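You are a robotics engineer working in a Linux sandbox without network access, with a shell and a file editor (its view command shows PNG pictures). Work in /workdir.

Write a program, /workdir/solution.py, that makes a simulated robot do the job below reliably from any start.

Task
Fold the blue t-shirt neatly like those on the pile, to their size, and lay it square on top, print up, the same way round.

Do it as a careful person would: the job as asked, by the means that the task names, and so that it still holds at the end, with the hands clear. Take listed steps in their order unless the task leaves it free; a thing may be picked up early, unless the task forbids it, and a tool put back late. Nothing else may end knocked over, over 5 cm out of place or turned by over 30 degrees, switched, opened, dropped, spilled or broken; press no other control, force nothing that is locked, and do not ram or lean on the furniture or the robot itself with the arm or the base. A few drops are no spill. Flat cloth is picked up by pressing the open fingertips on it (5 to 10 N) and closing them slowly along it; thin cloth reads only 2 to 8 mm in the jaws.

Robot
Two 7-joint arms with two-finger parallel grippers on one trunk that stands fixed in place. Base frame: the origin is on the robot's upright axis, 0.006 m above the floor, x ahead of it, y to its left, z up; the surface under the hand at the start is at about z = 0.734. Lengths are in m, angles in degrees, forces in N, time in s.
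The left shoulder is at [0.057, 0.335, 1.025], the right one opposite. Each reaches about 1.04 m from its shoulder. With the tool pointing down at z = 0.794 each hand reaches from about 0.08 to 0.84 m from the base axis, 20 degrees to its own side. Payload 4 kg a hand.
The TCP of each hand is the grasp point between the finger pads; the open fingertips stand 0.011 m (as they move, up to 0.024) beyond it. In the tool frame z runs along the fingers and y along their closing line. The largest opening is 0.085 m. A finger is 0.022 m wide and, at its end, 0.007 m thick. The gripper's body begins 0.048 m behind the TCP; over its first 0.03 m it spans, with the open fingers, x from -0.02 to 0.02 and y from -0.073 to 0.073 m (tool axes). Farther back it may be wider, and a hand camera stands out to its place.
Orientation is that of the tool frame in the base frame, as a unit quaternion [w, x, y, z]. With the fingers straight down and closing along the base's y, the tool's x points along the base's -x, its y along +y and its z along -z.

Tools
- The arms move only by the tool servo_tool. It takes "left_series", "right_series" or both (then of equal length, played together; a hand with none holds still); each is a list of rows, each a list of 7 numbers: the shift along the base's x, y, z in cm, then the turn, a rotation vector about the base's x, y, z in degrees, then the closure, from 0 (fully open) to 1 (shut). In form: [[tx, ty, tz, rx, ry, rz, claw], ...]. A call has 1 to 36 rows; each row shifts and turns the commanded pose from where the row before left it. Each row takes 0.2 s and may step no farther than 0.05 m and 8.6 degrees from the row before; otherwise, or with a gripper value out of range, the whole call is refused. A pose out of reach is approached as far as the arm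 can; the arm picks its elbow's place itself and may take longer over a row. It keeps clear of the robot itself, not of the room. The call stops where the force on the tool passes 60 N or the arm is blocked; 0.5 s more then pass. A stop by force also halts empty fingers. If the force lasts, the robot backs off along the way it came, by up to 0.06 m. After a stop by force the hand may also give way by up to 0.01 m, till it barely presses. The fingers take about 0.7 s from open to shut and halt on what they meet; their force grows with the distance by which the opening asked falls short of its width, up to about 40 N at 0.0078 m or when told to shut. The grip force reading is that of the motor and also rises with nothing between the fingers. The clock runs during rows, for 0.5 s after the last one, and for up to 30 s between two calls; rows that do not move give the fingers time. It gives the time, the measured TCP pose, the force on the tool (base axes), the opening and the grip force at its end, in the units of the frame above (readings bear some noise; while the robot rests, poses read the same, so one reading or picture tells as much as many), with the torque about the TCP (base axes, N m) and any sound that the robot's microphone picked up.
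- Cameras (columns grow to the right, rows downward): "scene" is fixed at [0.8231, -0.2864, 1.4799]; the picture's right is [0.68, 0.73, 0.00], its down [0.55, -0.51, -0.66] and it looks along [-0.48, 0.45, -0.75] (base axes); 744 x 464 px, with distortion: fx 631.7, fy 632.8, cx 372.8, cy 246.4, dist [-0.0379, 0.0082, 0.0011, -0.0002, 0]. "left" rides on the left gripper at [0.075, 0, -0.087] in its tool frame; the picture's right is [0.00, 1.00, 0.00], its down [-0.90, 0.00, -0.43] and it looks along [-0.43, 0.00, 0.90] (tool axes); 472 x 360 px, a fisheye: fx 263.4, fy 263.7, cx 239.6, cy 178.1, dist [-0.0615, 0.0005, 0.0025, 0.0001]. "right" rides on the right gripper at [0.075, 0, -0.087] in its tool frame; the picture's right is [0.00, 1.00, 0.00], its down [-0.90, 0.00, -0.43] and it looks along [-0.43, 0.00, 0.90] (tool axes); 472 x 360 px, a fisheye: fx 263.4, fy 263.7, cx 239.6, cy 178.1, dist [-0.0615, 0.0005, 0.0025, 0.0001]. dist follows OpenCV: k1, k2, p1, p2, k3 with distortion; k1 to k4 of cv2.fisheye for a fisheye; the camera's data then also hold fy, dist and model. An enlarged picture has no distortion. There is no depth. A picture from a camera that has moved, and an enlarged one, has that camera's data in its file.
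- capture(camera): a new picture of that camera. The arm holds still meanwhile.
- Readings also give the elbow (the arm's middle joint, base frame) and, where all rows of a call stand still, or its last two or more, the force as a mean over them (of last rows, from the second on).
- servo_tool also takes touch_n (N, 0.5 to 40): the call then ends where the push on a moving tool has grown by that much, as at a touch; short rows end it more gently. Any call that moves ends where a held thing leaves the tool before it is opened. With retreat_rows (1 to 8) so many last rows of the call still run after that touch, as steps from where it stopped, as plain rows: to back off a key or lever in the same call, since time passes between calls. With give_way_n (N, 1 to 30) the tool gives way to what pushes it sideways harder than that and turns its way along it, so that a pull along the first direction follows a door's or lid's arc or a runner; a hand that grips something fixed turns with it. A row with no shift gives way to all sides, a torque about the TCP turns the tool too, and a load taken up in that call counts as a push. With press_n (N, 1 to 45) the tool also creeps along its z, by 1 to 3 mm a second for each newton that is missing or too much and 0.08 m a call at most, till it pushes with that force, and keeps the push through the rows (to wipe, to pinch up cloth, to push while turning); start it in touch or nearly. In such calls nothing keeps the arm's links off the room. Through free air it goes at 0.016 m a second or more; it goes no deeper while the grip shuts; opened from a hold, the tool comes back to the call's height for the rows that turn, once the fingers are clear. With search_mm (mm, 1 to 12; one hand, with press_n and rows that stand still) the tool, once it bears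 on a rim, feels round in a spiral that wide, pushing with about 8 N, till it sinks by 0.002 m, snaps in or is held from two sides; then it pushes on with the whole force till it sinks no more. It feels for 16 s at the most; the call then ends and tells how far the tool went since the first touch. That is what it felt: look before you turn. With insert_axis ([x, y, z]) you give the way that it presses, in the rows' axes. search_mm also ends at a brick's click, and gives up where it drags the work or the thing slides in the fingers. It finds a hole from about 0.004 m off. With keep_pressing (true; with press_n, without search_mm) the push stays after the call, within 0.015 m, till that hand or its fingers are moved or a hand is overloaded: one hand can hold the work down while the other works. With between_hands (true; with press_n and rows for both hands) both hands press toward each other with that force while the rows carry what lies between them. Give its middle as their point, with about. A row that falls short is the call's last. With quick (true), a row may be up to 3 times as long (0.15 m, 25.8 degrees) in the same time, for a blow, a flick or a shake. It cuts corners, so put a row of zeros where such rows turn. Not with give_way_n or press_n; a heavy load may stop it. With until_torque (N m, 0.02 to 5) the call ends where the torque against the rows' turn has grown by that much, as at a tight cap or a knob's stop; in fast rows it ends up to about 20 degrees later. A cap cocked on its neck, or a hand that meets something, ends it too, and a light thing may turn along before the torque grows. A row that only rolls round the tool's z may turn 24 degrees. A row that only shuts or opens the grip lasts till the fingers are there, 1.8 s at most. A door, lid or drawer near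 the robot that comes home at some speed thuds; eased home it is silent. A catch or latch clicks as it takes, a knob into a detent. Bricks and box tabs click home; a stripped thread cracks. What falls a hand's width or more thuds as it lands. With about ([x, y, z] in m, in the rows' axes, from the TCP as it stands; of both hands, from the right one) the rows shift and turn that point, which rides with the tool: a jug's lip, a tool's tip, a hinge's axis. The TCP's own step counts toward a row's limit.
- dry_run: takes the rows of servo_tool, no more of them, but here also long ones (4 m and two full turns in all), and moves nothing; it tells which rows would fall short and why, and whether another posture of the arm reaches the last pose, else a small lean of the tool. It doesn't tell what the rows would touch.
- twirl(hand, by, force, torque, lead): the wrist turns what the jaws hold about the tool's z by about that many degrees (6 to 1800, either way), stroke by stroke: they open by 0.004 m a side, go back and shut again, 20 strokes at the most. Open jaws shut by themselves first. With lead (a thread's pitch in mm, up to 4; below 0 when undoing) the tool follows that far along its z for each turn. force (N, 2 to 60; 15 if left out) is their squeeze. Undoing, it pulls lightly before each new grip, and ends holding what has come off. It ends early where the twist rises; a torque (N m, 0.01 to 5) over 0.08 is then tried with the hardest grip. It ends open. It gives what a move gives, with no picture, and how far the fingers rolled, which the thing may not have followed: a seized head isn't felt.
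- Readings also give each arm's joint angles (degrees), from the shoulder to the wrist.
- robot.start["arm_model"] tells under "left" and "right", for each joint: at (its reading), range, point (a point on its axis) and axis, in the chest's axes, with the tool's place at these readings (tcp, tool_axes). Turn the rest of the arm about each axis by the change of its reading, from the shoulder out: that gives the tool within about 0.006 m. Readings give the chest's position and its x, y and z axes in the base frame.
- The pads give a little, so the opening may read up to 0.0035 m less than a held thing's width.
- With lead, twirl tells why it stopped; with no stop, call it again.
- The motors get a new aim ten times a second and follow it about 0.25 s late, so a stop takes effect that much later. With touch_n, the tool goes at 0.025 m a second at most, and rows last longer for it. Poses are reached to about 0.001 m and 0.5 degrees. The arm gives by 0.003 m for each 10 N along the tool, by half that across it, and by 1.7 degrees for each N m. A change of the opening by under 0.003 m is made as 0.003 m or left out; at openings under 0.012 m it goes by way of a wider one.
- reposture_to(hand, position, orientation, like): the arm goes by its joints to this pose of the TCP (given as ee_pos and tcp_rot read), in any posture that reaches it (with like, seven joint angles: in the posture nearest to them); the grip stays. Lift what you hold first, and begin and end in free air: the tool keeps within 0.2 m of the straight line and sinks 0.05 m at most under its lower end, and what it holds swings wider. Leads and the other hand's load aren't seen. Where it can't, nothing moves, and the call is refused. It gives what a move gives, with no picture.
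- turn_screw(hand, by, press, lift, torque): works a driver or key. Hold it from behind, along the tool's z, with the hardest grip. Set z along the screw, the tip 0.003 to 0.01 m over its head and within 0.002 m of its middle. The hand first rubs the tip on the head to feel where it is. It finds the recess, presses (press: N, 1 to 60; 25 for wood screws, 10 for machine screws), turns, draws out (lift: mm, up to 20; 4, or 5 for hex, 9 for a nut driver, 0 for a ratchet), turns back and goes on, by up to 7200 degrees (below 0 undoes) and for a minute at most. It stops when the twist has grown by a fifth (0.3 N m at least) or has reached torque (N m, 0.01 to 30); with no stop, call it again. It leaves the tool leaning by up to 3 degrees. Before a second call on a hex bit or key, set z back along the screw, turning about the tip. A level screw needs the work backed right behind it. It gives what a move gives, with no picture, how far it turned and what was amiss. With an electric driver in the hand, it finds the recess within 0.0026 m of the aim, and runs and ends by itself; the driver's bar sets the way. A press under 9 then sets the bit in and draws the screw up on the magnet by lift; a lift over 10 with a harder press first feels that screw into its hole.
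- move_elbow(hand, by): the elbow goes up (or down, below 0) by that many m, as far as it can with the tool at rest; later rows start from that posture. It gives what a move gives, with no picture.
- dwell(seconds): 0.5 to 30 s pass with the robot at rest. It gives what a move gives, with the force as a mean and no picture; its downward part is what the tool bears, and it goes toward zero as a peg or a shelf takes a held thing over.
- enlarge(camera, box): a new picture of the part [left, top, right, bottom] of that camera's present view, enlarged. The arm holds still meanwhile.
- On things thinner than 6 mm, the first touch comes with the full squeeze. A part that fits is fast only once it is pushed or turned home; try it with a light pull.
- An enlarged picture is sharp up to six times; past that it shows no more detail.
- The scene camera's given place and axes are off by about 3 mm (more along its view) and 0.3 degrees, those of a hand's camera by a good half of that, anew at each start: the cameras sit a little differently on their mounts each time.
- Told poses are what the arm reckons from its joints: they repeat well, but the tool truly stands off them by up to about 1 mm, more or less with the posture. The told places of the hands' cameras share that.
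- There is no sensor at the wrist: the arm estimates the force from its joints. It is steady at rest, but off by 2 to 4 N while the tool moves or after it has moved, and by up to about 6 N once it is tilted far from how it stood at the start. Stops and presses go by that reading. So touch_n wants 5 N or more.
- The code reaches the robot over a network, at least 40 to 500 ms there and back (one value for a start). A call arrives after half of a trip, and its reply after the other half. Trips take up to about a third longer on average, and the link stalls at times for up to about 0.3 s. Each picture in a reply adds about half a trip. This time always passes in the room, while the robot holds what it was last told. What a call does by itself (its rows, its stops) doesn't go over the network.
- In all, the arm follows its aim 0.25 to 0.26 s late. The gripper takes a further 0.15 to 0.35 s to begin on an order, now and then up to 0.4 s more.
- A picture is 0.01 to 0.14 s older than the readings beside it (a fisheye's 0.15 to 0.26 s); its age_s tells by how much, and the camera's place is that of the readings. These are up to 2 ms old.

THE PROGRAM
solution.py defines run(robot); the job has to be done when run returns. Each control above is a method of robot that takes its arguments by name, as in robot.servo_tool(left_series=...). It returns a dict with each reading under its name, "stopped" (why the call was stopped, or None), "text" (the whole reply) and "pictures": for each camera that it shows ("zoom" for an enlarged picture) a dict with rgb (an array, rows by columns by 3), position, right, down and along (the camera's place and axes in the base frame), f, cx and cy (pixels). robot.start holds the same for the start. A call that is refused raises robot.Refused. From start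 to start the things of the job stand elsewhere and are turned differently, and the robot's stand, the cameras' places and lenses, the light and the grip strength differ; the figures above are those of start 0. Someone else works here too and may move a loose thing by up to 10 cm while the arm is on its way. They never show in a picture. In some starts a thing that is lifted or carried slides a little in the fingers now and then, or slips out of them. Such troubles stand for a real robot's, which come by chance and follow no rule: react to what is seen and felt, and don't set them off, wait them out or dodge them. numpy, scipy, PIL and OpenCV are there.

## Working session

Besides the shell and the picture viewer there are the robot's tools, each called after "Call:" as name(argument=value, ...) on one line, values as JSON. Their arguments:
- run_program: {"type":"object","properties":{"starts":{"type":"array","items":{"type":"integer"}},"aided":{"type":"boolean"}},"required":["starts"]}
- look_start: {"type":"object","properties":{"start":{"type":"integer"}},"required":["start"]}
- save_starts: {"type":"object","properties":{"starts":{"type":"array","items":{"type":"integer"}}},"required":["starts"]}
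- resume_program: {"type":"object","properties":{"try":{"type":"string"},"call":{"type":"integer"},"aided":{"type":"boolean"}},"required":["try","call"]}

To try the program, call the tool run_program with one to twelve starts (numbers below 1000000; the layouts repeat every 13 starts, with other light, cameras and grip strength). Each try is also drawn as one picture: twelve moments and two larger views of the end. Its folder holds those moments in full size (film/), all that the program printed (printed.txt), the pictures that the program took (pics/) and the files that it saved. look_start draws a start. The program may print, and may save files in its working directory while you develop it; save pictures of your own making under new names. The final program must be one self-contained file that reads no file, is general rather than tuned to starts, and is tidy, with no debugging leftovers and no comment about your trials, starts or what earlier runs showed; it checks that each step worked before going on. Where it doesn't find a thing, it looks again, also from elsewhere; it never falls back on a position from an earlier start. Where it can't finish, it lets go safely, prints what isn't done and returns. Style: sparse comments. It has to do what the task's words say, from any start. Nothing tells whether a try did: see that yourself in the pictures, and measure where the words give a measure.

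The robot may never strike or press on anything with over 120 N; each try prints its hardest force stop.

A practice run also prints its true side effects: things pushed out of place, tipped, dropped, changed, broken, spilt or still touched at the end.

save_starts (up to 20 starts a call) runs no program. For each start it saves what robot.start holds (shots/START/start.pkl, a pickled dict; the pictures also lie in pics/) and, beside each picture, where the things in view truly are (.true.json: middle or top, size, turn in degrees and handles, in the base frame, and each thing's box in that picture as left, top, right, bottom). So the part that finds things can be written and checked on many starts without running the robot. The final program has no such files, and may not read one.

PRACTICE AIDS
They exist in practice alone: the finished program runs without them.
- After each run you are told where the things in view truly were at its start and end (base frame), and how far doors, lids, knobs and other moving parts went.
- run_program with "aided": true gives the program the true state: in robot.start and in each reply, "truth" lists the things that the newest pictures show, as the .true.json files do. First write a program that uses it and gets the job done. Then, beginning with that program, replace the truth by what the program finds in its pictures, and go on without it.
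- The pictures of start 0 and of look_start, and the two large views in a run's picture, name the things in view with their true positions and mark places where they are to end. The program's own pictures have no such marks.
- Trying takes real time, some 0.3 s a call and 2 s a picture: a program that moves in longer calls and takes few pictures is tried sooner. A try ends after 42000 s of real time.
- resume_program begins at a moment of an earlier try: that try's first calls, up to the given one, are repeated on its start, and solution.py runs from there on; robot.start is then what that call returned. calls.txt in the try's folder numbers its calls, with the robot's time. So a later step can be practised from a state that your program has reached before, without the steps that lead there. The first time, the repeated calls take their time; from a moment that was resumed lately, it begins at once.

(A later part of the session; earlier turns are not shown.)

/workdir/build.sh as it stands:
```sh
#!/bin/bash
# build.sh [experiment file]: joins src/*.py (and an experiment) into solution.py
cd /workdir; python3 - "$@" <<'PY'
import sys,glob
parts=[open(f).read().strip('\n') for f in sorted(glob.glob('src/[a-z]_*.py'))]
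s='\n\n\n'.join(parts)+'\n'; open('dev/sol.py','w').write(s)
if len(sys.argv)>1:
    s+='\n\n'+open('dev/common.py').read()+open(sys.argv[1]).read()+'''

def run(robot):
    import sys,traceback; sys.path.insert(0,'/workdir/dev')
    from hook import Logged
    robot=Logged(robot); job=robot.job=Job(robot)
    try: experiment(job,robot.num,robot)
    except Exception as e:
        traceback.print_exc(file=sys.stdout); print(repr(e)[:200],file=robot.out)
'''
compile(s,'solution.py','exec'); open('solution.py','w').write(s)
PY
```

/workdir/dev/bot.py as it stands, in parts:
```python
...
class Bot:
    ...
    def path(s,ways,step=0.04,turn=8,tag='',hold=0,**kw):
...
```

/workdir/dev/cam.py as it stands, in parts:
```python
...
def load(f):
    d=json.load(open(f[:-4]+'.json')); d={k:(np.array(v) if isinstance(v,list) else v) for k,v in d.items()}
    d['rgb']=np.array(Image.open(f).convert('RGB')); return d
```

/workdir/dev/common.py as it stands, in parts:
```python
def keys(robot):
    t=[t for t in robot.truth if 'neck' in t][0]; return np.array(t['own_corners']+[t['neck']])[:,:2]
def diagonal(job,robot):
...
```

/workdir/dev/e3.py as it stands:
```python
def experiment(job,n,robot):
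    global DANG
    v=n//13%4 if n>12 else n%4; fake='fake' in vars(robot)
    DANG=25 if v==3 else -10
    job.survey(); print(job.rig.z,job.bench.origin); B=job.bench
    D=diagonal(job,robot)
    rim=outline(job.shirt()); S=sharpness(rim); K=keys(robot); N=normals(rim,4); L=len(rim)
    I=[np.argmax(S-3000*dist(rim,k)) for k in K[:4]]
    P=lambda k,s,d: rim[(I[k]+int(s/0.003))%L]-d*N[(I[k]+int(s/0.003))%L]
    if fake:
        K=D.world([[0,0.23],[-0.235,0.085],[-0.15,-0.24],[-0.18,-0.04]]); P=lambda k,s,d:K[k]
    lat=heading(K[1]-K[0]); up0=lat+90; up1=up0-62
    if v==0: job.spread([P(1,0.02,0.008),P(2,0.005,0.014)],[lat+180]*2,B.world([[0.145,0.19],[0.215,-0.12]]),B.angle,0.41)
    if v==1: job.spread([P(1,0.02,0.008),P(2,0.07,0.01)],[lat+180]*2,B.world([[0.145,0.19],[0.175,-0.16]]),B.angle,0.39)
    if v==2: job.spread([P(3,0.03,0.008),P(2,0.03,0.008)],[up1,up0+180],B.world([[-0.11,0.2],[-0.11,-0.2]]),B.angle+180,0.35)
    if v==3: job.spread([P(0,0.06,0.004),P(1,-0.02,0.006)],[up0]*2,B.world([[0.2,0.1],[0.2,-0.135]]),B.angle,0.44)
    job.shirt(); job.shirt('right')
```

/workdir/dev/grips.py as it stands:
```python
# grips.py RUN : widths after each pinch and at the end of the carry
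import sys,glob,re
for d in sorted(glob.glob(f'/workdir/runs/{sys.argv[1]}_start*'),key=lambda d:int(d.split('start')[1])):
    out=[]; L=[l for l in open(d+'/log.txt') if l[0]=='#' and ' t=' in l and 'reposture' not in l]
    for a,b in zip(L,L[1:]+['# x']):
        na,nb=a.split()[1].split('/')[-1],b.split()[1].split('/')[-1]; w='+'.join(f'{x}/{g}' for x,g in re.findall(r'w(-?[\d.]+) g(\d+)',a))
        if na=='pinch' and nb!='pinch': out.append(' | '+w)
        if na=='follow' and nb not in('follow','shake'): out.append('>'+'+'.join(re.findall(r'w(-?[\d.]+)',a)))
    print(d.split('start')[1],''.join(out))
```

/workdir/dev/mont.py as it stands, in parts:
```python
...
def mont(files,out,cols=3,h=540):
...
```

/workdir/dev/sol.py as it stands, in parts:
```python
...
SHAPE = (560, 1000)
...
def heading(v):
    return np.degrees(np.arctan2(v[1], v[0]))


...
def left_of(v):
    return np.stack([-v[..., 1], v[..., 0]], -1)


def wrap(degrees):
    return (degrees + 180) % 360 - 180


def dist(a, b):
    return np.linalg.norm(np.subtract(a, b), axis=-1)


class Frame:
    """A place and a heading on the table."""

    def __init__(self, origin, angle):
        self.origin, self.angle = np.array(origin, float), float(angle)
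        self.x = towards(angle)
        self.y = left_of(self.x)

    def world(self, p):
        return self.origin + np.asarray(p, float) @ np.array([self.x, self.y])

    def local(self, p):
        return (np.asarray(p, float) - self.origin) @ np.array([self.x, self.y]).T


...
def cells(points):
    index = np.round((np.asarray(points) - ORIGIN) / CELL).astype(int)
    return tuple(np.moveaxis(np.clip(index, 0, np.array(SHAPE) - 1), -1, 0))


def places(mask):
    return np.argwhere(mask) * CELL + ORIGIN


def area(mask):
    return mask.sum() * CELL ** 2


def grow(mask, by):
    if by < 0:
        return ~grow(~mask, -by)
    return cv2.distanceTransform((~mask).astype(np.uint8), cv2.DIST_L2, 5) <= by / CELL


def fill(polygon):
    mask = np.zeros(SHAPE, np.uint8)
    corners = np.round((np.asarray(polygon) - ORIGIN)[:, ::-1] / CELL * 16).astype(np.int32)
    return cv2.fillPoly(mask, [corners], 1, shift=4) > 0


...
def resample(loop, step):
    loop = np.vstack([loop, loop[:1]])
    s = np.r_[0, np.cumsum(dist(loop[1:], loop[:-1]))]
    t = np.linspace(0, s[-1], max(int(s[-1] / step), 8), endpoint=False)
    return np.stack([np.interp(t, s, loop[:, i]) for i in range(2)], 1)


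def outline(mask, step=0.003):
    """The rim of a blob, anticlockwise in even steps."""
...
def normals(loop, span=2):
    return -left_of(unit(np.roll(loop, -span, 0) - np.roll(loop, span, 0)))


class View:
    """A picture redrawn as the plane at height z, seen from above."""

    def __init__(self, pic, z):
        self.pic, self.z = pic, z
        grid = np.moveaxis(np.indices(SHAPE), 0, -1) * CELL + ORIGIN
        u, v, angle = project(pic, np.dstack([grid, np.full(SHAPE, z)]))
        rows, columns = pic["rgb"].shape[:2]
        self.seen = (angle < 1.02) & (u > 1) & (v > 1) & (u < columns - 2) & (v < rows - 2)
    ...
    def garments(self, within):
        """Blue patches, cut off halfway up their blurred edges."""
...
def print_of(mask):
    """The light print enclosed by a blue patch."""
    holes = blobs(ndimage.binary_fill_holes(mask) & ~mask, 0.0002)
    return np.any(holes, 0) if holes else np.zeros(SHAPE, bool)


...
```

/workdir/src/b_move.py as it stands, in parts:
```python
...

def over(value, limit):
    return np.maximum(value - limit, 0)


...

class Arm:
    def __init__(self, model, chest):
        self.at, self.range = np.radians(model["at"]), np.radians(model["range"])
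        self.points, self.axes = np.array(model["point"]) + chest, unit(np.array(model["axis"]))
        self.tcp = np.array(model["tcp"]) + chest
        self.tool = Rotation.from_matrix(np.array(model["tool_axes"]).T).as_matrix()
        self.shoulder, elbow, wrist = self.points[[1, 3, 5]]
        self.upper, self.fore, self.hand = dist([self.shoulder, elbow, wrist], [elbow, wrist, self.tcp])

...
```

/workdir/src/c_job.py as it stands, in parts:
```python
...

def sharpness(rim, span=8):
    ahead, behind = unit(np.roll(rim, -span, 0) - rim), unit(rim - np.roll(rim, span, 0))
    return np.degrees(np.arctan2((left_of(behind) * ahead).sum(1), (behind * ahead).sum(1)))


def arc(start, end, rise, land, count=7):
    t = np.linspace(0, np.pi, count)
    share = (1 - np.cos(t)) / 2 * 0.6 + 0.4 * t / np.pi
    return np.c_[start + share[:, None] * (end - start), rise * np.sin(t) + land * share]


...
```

Call:
run_program(starts=[0,1,2,3,4,5,6,7,8,9,10,11], aided=true)

```text
start 0: the program ran to its end; ended at 142 s after 52 calls; force stops 0; side effects: none; picture: runs/010_start0/film.png
truly, at the start (base frame, m): blue t-shirt middle [0.675, 0.111, 0.76], its own corners (two of the hem, then the upper outer ends) [[0.691, 0.1, 0.735], [0.672, 0.165, 0.735], [0.66, 0.205, 0.739], [0.721, 0.024, 0.735]], the middle of its top edge [0.703, 0.223, 0.735], 24% lying open; folded blue t-shirt middle [0.559, -0.164, 0.765], turned -96.0 degrees; folded blue t-shirt middle [0.569, -0.164, 0.744], turned -99.0 degrees
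truly, at the end (base frame, m): blue t-shirt middle [0.634, 0.262, 0.738], its own corners (two of the hem, then the upper outer ends) [[0.467, 0.481, 0.741], [0.765, 0.49, 0.74], [0.868, 0.164, 0.752], [0.396, 0.138, 0.739]], the middle of its top edge [0.651, 0.095, 0.736], 91% lying open

start 1: the program ran to its end; ended at 105 s after 43 calls; force stops 0; side effects: shop shirt is still touched; picture: runs/010_start1/film.png
truly, at the start (base frame, m): blue t-shirt middle [0.441, -0.018, 0.773], its own corners (two of the hem, then the upper outer ends) [[0.459, -0.025, 0.749], [0.426, 0.033, 0.749], [0.405, 0.069, 0.753], [0.506, -0.093, 0.748]], the middle of its top edge [0.443, 0.097, 0.749], 24% lying open; folded blue t-shirt middle [0.444, -0.384, 0.779], turned -92.0 degrees; folded blue t-shirt middle [0.455, -0.381, 0.758], turned -95.0 degrees
truly, at the end (base frame, m): blue t-shirt middle [0.369, -0.147, 1.038], its own corners (two of the hem, then the upper outer ends) [[0.327, -0.15, 0.822], [0.399, -0.069, 0.988], [0.389, -0.103, 1.264], [0.36, -0.195, 0.831]], the middle of its top edge [0.4, -0.203, 1.045], 11% lying open
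Slipped('the cloth is not in the fingers')

start 2: the program ran to its end; ended at 131 s after 50 calls; force stops 0; side effects: none; picture: runs/010_start2/film.png
truly, at the start (base frame, m): blue t-shirt middle [0.603, -0.016, 0.765], its own corners (two of the hem, then the upper outer ends) [[0.618, -0.027, 0.74], [0.603, 0.038, 0.74], [0.593, 0.079, 0.744], [0.644, -0.106, 0.74]], the middle of its top edge [0.637, 0.094, 0.741], 24% lying open; folded blue t-shirt middle [0.52, -0.366, 0.77], turned -96.0 degrees; folded blue t-shirt middle [0.53, -0.364, 0.749], turned -99.0 degrees
truly, at the end (base frame, m): blue t-shirt middle [0.578, 0.026, 0.746], its own corners (two of the hem, then the upper outer ends) [[0.813, 0.128, 0.743], [0.727, -0.175, 0.749], [0.445, -0.14, 0.752], [0.484, 0.274, 0.746]], the middle of its top edge [0.589, 0.046, 0.75], 71% lying open

start 3: the program ran to its end; ended at 124 s after 49 calls; force stops 0; side effects: none; picture: runs/010_start3/film.png
truly, at the start (base frame, m): blue t-shirt middle [0.636, 0.013, 0.772], its own corners (two of the hem, then the upper outer ends) [[0.654, 0.005, 0.747], [0.624, 0.065, 0.747], [0.604, 0.102, 0.751], [0.697, -0.065, 0.747]], the middle of its top edge [0.644, 0.128, 0.747], 24% lying open; folded blue t-shirt middle [0.563, -0.295, 0.777], turned -69.0 degrees; folded blue t-shirt middle [0.57, -0.291, 0.756], turned -71.0 degrees
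truly, at the end (base frame, m): blue t-shirt middle [0.597, 0.114, 0.754], its own corners (two of the hem, then the upper outer ends) [[0.793, 0.19, 0.75], [0.802, -0.034, 0.766], [0.467, -0.04, 0.753], [0.488, 0.327, 0.755]], the middle of its top edge [0.391, 0.094, 0.754], 82% lying open

start 4: the program ran to its end; ended at 124 s after 47 calls; force stops 0; side effects: none; picture: runs/010_start4/film.png
truly, at the start (base frame, m): blue t-shirt middle [0.605, 0.076, 0.769], its own corners (two of the hem, then the upper outer ends) [[0.622, 0.07, 0.745], [0.587, 0.126, 0.745], [0.565, 0.162, 0.749], [0.672, 0.004, 0.745]], the middle of its top edge [0.602, 0.191, 0.745], 24% lying open; folded blue t-shirt middle [0.579, -0.268, 0.775], turned -117.0 degrees; folded blue t-shirt middle [0.588, -0.265, 0.754], turned -119.0 degrees
truly, at the end (base frame, m): blue t-shirt middle [0.58, 0.16, 0.747], its own corners (two of the hem, then the upper outer ends) [[0.465, 0.407, 0.75], [0.747, 0.355, 0.759], [0.769, 0.029, 0.761], [0.326, 0.094, 0.751]], the middle of its top edge [0.551, -0.034, 0.746], 95% lying open

start 5: the program ran to its end; ended at 118 s after 49 calls; force stops 0; side effects: none; picture: runs/010_start5/film.png
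truly, at the start (base frame, m): blue t-shirt middle [0.525, 0.005, 0.766], its own corners (two of the hem, then the upper outer ends) [[0.542, -0.004, 0.741], [0.516, 0.058, 0.741], [0.5, 0.097, 0.745], [0.581, -0.077, 0.741]], the middle of its top edge [0.541, 0.119, 0.741], 24% lying open; folded blue t-shirt middle [0.418, -0.421, 0.771], turned -87.0 degrees; folded blue t-shirt middle [0.431, -0.411, 0.75], turned -90.0 degrees
truly, at the end (base frame, m): blue t-shirt middle [0.573, -0.023, 0.746], its own corners (two of the hem, then the upper outer ends) [[0.51, 0.236, 0.752], [0.725, 0.095, 0.748], [0.755, -0.164, 0.75], [0.352, -0.028, 0.742]], the middle of its top edge [0.511, -0.2, 0.742], 87% lying open

start 6: the program ran to its end; ended at 127 s after 50 calls; force stops 0; side effects: none; picture: runs/010_start6/film.png
truly, at the start (base frame, m): blue t-shirt middle [0.589, -0.128, 0.765], its own corners (two of the hem, then the upper outer ends) [[0.602, -0.142, 0.741], [0.598, -0.075, 0.741], [0.595, -0.033, 0.745], [0.614, -0.223, 0.74]], the middle of its top edge [0.641, -0.025, 0.741], 24% lying open; folded blue t-shirt middle [0.52, -0.376, 0.771], turned -87.0 degrees; folded blue t-shirt middle [0.532, -0.367, 0.75], turned -90.0 degrees
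truly, at the end (base frame, m): blue t-shirt middle [0.602, 0.035, 0.746], its own corners (two of the hem, then the upper outer ends) [[0.831, 0.176, 0.742], [0.779, -0.134, 0.741], [0.46, -0.181, 0.755], [0.484, 0.267, 0.744]], the middle of its top edge [0.547, 0.021, 0.763], 77% lying open

start 7: the program ran to its end; ended at 140 s after 51 calls; force stops 0; side effects: none; picture: runs/010_start7/film.png
truly, at the start (base frame, m): blue t-shirt middle [0.629, 0.029, 0.763], its own corners (two of the hem, then the upper outer ends) [[0.642, 0.015, 0.739], [0.638, 0.082, 0.739], [0.634, 0.124, 0.743], [0.656, -0.066, 0.738]], the middle of its top edge [0.68, 0.132, 0.739], 24% lying open; folded blue t-shirt middle [0.611, -0.261, 0.769], turned -114.0 degrees; folded blue t-shirt middle [0.621, -0.258, 0.748], turned -117.0 degrees
truly, at the end (base frame, m): blue t-shirt middle [0.697, 0.138, 0.744], its own corners (two of the hem, then the upper outer ends) [[0.859, 0.26, 0.751], [0.905, 0.003, 0.76], [0.577, -0.038, 0.748], [0.587, 0.358, 0.74]], the middle of its top edge [0.491, 0.118, 0.746], 83% lying open

start 8: the program ran to its end; ended at 139 s after 48 calls; force stops 0; side effects: none; picture: runs/010_start8/film.png
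truly, at the start (base frame, m): blue t-shirt middle [0.67, 0.009, 0.76], its own corners (two of the hem, then the upper outer ends) [[0.686, -0.001, 0.736], [0.664, 0.063, 0.736], [0.65, 0.102, 0.74], [0.72, -0.076, 0.735]], the middle of its top edge [0.693, 0.122, 0.736], 24% lying open; folded blue t-shirt middle [0.663, -0.336, 0.766], turned -80.0 degrees; folded blue t-shirt middle [0.674, -0.324, 0.744], turned -82.0 degrees
truly, at the end (base frame, m): blue t-shirt middle [0.655, 0.083, 0.739], its own corners (two of the hem, then the upper outer ends) [[0.521, 0.323, 0.741], [0.804, 0.289, 0.751], [0.877, -0.05, 0.75], [0.404, -0.006, 0.735]], the middle of its top edge [0.645, -0.095, 0.736], 94% lying open

start 9: the program ran to its end; ended at 122 s after 50 calls; force stops 0; side effects: none; picture: runs/010_start9/film.png
truly, at the start (base frame, m): blue t-shirt middle [0.622, 0.173, 0.77], its own corners (two of the hem, then the upper outer ends) [[0.641, 0.175, 0.745], [0.583, 0.21, 0.745], [0.547, 0.231, 0.749], [0.715, 0.14, 0.745]], the middle of its top edge [0.567, 0.273, 0.745], 24% lying open; folded blue t-shirt middle [0.616, -0.202, 0.775], turned -84.0 degrees; folded blue t-shirt middle [0.625, -0.198, 0.754], turned -86.0 degrees
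truly, at the end (base frame, m): blue t-shirt middle [0.596, 0.17, 0.75], its own corners (two of the hem, then the upper outer ends) [[0.47, 0.401, 0.756], [0.752, 0.333, 0.753], [0.807, 0.093, 0.745], [0.355, 0.094, 0.746]], the middle of its top edge [0.585, -0.012, 0.748], 83% lying open

start 10: the program ran to its end; ended at 114 s after 48 calls; force stops 0; side effects: none; picture: runs/010_start10/film.png
truly, at the start (base frame, m): blue t-shirt middle [0.626, -0.236, 0.773], its own corners (two of the hem, then the upper outer ends) [[0.644, -0.235, 0.749], [0.59, -0.197, 0.749], [0.555, -0.173, 0.753], [0.716, -0.276, 0.749]], the middle of its top edge [0.578, -0.132, 0.749], 24% lying open
truly, at the end (base frame, m): blue t-shirt middle [0.631, 0.008, 0.754], its own corners (two of the hem, then the upper outer ends) [[0.835, 0.179, 0.752], [0.83, -0.132, 0.749], [0.516, -0.225, 0.753], [0.483, 0.221, 0.755]], the middle of its top edge [0.549, -0.023, 0.78], 79% lying open

start 11: the program ran to its end; ended at 115 s after 47 calls; force stops 0; side effects: none; picture: runs/010_start11/film.png
truly, at the start (base frame, m): blue t-shirt middle [0.622, -0.132, 0.757], its own corners (two of the hem, then the upper outer ends) [[0.639, -0.139, 0.732], [0.605, -0.081, 0.732], [0.583, -0.045, 0.736], [0.688, -0.205, 0.732]], the middle of its top edge [0.621, -0.017, 0.732], 24% lying open; folded blue t-shirt middle [0.56, -0.452, 0.762], turned -71.0 degrees; folded blue t-shirt middle [0.568, -0.447, 0.741], turned -73.0 degrees
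truly, at the end (base frame, m): blue t-shirt middle [0.586, -0.023, 0.737], its own corners (two of the hem, then the upper outer ends) [[0.789, 0.069, 0.744], [0.784, -0.156, 0.747], [0.464, -0.227, 0.738], [0.48, 0.202, 0.738]], the middle of its top edge [0.392, -0.029, 0.736], 89% lying open
```

```bash
cd /workdir; python3 dev/grips.py 010; grep -h 'REFUSED' runs/010*/log.txt | head -2; for i in 0 1 2 3 7; do grep offsets runs/010_start$i/log.txt | tr '\n' ' '; echo; done
H=0.32 python3 dev/top.py 4 450 $(for i in 0 1 2 3 4 5 6 7 8 9 10 11; do ls runs/010_start$i/caps/*left.png | tail -1; done) 
```

```text
0  | 4.3/15>4.1 | 5.1/7+4.1/28>4.9+3.5 | 4.1/10+4.9/17>3.5+3.5
1  | 3.5/25>3.5 | 4.3/25+4.3/26>4.1+4.3 | 3.5/4+4.9/25
2  | 4.8/4>4.8 | 4.8/9+4.0/40>4.8+3.6 | 3.2/7+6.0/13>3.2+4.8
3  | 3.1/25>3.1 | 3.9/26+4.8/12>3.6+4.5 | 2.8/7+3.1/4>2.5+2.8
4  | 4.8/6>4.4 | 4.1/37+4.4/13>4.1+4.1 | 4.4/10+3.1/39>4.1+3.1
5  | 3.6/15>3.2 | 4.0/7+4.4/29>4.0+4.4 | 4.4/30+4.4/28>4.0+4.4
6  | 4.0/12>4.0 | 4.7/5+4.4/7>4.7+4.4 | 3.2/13+3.6/44>3.2+3.2
7  | 4.8/5>3.6 | 5.3/5+4.8/8>4.8+4.8 | 1.5/45+2.4/45>1.5+2.4
8  | 4.0/14>4.0 | 6.0/6+4.0/13>5.6+4.0 | 4.4/12+2.8/18>4.0+2.8
9  | 4.7/12>4.0 | 5.5/4+4.7/25>4.7+4.5 | 3.5/6+4.5/25>3.2+4.5
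10  | 4.0/33>4.0 | 6.0/4+4.0/7>3.6+4.0 | 3.6/11+3.6/13>3.2+3.2
11  | 3.6/21>3.6 | 3.1/10+5.3/9>3.1+4.5 | 3.6/5+3.1/20>2.8+2.8
offsets [-0.3] [3] offsets [1.7 1.1] [0, 1] offsets [1.7 2.9] [0, 2] 
offsets [0.5] [2] offsets [1.9 1.3] [0, 1] offsets [1.9 3.5] [2, 1] 
offsets [-0.2] [5] offsets [1.9 0.2] [0, 1] offsets [3. 2.] [17, 4] 
offsets [-0.4] [6] offsets [1.2 0. ] [1, 1] offsets [3.2 1.3] [0, 4] 
offsets [-0.] [0] offsets [ 2.3 -0. ] [0, 1] offsets [3.6 1.4] [1, 10] 
```

View /workdir/v/m.png

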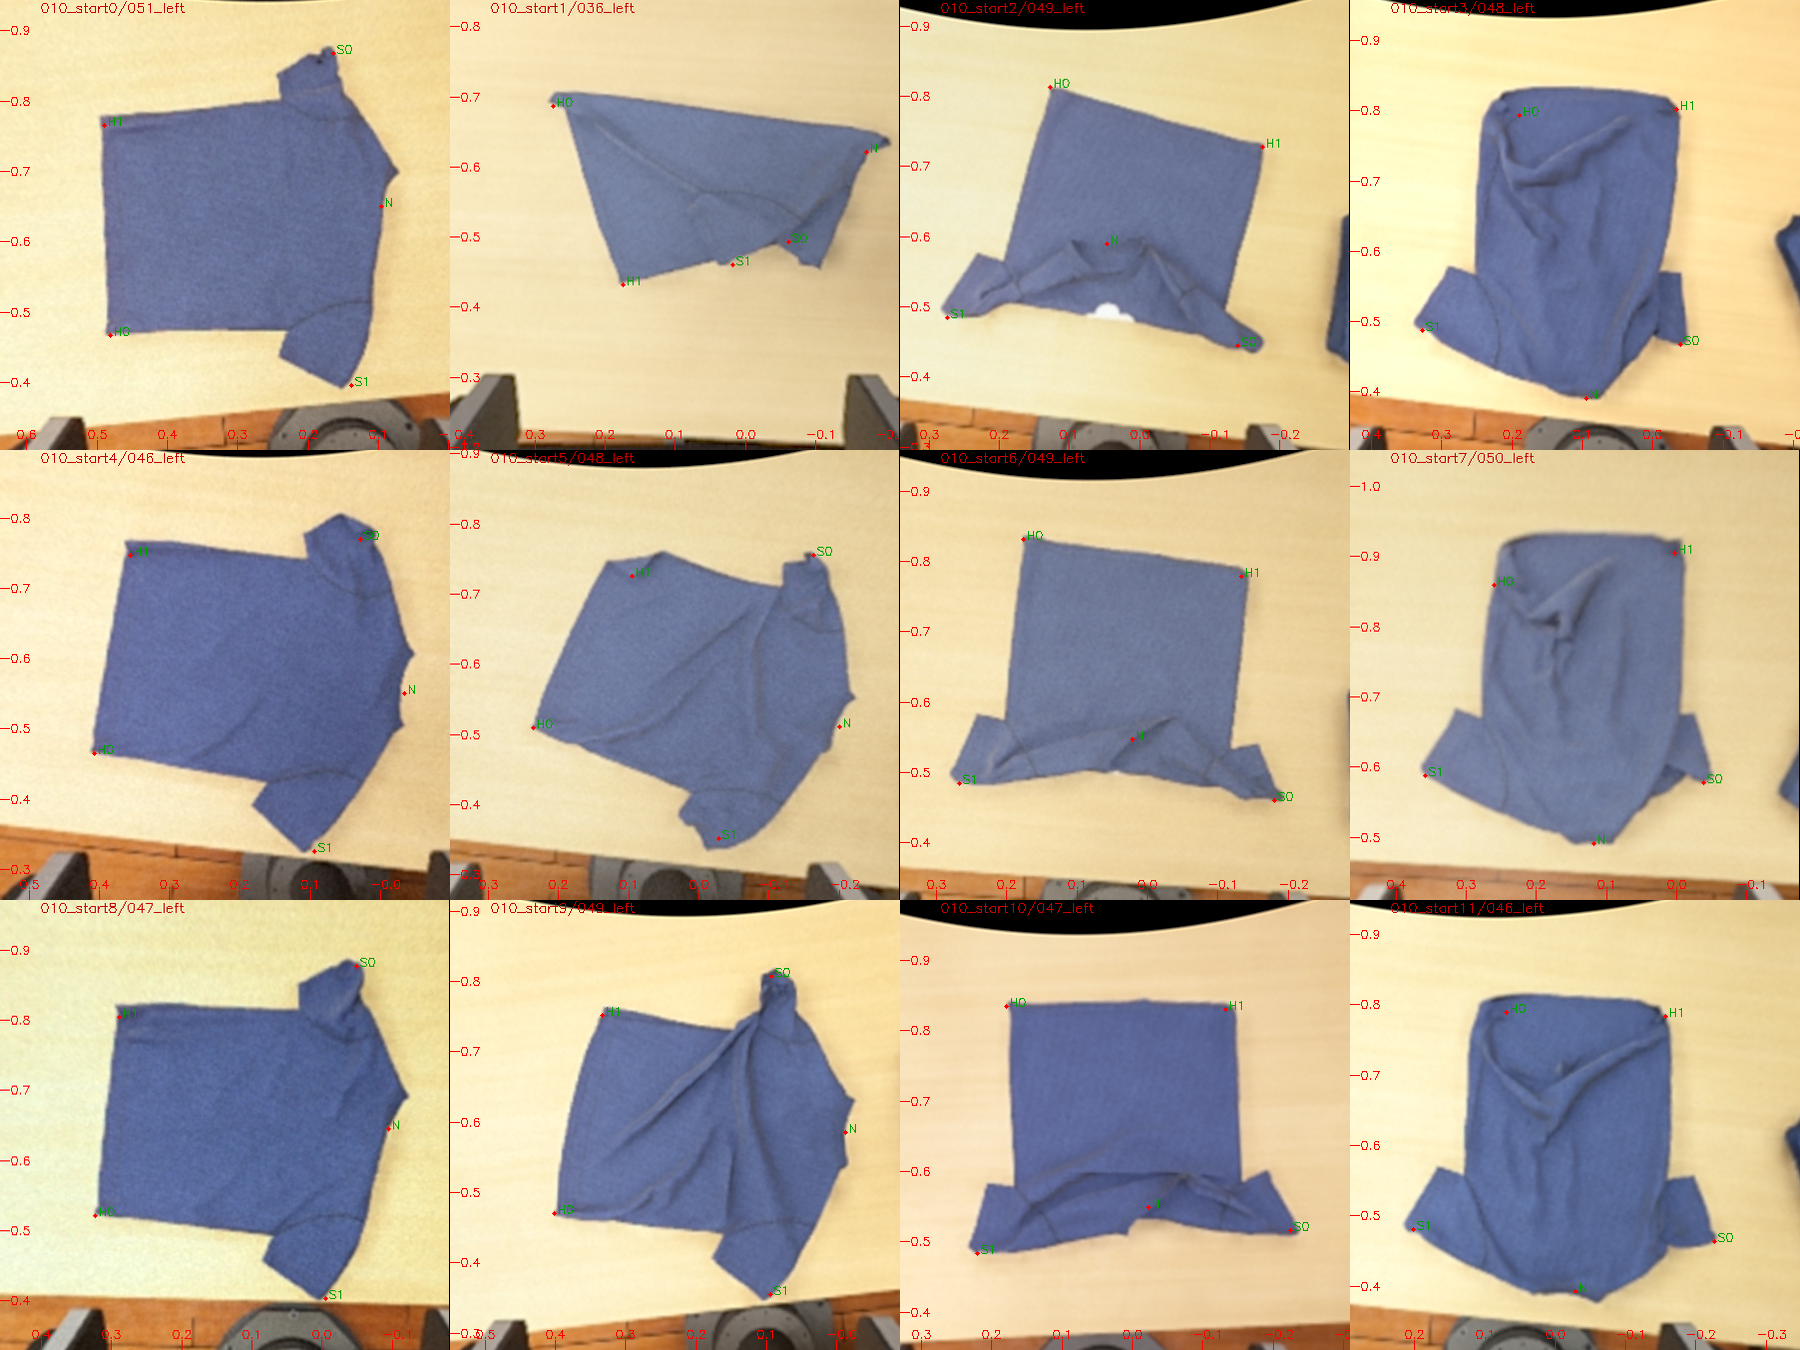

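```bash
cd /workdir && cat > dev/t2.py <<'E'
import sys,json,glob; sys.path[:0]=['dev']
from sol import *; from cam import load
im=np.full((1100,1000,3),255,np.uint8)
for x in range(0,50,2):
    cv2.line(im,(0,1050-x*20),(1000,1050-x*20),(200,200,200) if x%10 else (90,90,90)); cv2.putText(im,str(x),(0,1050-x*20),0,0.4,(0,0,0))
for y in range(0,30,2):
    cv2.line(im,(100+y*20,0),(100+y*20,1100),(200,200,200) if y%10 else (90,90,90)); cv2.putText(im,str(y),(100+y*20,1095),0,0.4,(0,0,0))
for i,c in ((0,(255,0,0)),(4,(0,160,0)),(8,(0,0,255)),(10,(200,0,200))):
    p=load(sorted(glob.glob(f'runs/010_start{i}/caps/*left.png'))[-1]); t=[t for t in json.loads(p['truth']) if 'neck' in t][0]; K=np.array(t['own_corners']+[t['neck']])[:,:2]
    g=View(p,p['z']+0.003).garments(np.ones(SHAPE,bool))[0]; h=K[:2].mean(0); F=Frame(h,heading(K[0]-K[1])+90); L=F.local(outline(g)); print(F.local(K).round(3).tolist(),area(g))
    if i==10: L=L[L[:,0]<0.26]
    for q in L: cv2.circle(im,(int(100+abs(q[1])*2000),int(1050-q[0]*2000)),2 if q[1]<0 else 1,c,-1)
cv2.imwrite('v/m.png',im[80:,:700])
E
python3 dev/t2.py
```

```text
[[-0.0, -0.149], [0.0, 0.149], [0.329, 0.242], [0.341, -0.23], [0.391, 0.023]] 0.139096
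[[0.0, -0.143], [-0.0, 0.143], [0.317, 0.224], [0.333, -0.223], [0.418, 0.021]] 0.14626799999999998
[[-0.0, -0.143], [0.0, 0.143], [0.328, 0.255], [0.341, -0.219], [0.4, 0.03]] 0.140188
[[0.0, -0.156], [0.0, 0.156], [0.312, 0.254], [0.353, -0.192], [0.283, 0.051]] 0.11842799999999999
```

View /workdir/v/m.png

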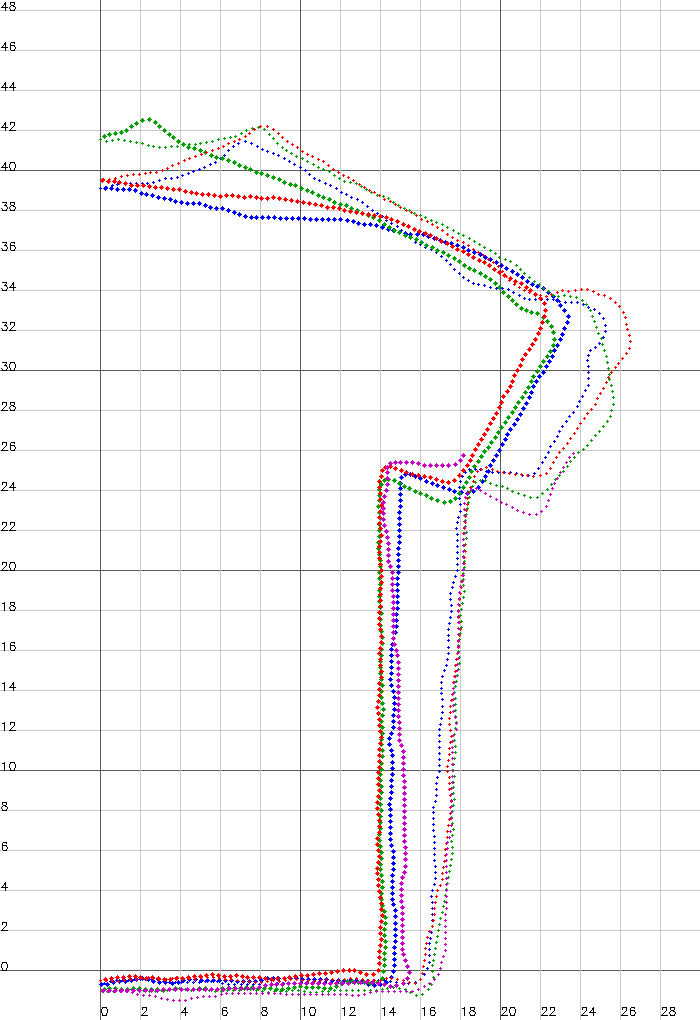

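```bash
cd /workdir && python3 - <<'E'
s=open('src/b_move.py').read()
a=s.index("def over("); b=s.index("class Arm")
helper=s[a:b]; s=s[:a]+s[b:]
open('src/b_move.py','w').write(s)
s=open('src/c_job.py').read()
a=s.index("def sharpness("); b=s.index("def arc(")
sh=s[a:b]; s=s[:a]+s[b:]
open('src/c_job.py','w').write(s)
s=open('src/a_see.py').read()
s=s.replace("class Frame:",helper+"class Frame:",1).replace("class View:",sh+"class View:",1)
s+='''

# A flat t-shirt: x runs from the hem to the collar.
HEM, ARMPIT, CUFF, SLEEVE, NECK = np.array([[0, 0.158], [0.253, 0.162], [0.245, 0.2], [0.333, 0.246], [0.43, 0.053]])
HALF_PATTERN = np.array([HEM, ARMPIT, CUFF, SLEEVE, [0.38, 0.16], [0.402, 0.1], NECK, [0.419, 0.02]])
PATTERN = resample(np.vstack([HALF_PATTERN * [1, -1], HALF_PATTERN[::-1]]), 0.003)


class Shirt(Frame):
    """The pattern, placed where it explains most of a blob's rim."""

    def __init__(self, mask):
        self.mask, self.motif = ndimage.binary_fill_holes(mask), print_of(mask)
        self.rim, self.centre = outline(mask), places(mask).mean(0)
        self.outward, self.sharpness = normals(self.rim, 4), sharpness(self.rim)
        self.tree = cKDTree(np.c_[PATTERN, 0.02 * normals(PATTERN, 4)])
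        guesses = sorted((self.vote(angle) for angle in range(0, 360, 6)), key=self.merit)[-12:]
        best = max((self.refine(guess) for guess in guesses), key=self.merit)
        super().__init__(best.origin, wrap(best.angle))
        self.gaps = cKDTree(self.rim).query(self.world(PATTERN))[0]

    def vote(self, angle):
        turned = Frame([0, 0], angle).world(PATTERN)
        i, j = np.nonzero(self.outward[::2] @ normals(turned, 4)[::2].T > 0.97)
        origins = self.rim[::2][i] - turned[::2][j]
        edges = np.linspace(-0.6, 0.6, 121)
        votes = np.histogram2d(*(origins - self.centre).T, edges)[0]
        peak = np.unravel_index(ndimage.gaussian_filter(votes, 1.2).argmax(), votes.shape)
        return Frame(self.centre + edges[list(peak)] + 0.005, angle)

    def match(self, frame):
        return self.tree.query(np.c_[frame.local(self.rim), 0.02 * Frame([0, 0], frame.angle).local(self.outward)])

    def merit(self, frame):
        beyond = ~grow(fill(frame.world(PATTERN)), 0.025)[cells(self.rim)]
        return np.mean(np.exp(-(self.match(frame)[0] / 0.016) ** 2) - beyond)

    def refine(self, frame):
        for scale in np.geomspace(0.025, 0.01, 8):
            gaps, index = self.match(frame)
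            p, n, weight = frame.local(self.rim), normals(PATTERN, 4)[index], 1 / (1 + (gaps / scale) ** 2)
            terms = np.c_[n, (left_of(p) * n).sum(1)] * weight[:, None]
            step = np.linalg.lstsq(terms, ((p - PATTERN[index]) * n).sum(1) * weight, rcond=None)[0]
            frame = Frame(frame.world(step[:2]), frame.angle + np.degrees(step[2]))
        return frame

    def corner(self, landmark, side, within):
        """The corner of the rim that stands for a corner of the pattern, if there is one."""
        away = dist(self.rim, self.world(landmark * [1, side]))
        i = np.argmax(np.where(away < within, self.sharpness - 500 * away, -np.inf))
        return self.rim[i] if away[i] < within and self.sharpness[i] > 45 else None
'''
open('src/a_see.py','w').write(s)
E
./build.sh dev/e3.py; cat > dev/t3.py <<'E'
import sys,json,glob,time; sys.path[:0]=['dev']
from sol import *; from cam import load; from mont import mont
np.set_printoptions(precision=3,suppress=True,legacy='1.25')
ims=[]
for f in sys.argv[1:]:
    p=load(f); t=[t for t in json.loads(p['truth']) if 'neck' in t][0]; K=np.array(t['own_corners']+[t['neck']])[:,:2]
    v=View(p,p['z']+0.005); g=min(v.garments(np.ones(SHAPE,bool)),key=lambda g:dist(places(g).mean(0),K.mean(0))); t0=time.time(); s=Shirt(g)
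    im=np.clip(v.rgb,0,255).astype(np.uint8); im[cells(s.world(PATTERN))]=(255,0,0)
    for side in(1,-1):
        for L,w in((HEM,0.04),(SLEEVE,0.07)):
            c=s.corner(L,side,w)
            if c is not None: cv2.circle(im,tuple(int(x) for x in cells(c))[::-1],4,(0,200,0) if side>0 else (255,0,255),1)
    r,c=cells(s.world([0.22,0])); im=np.pad(im,((200,200),(200,200),(0,0)))[r+50:r+350,c+50:c+350][::-1,::-1].copy()
    cv2.putText(im,f"{f[5:-18]} m{s.merit(s):.2f} g{np.mean(s.gaps<0.012):.2f} a{area(s.mask)/area(fill(PATTERN+[0.3,0])):.2f}",(2,12),0,0.42,(200,0,0)); ims.append(im)
print(time.time()-t0); mont(ims,'v/m.png',7,280)
E
python3 dev/t3.py $(for i in 0 1 2 3 4 5 6 7 8 9 10 11; do ls runs/010_start$i/caps/*left.png | sed -n 4,5p; done; for i in 0 1 2 4 7 8; do ls runs/009_start$i/caps/*left.png | sed -n 4,5p; done)
```

```text
0.38851046562194824
```

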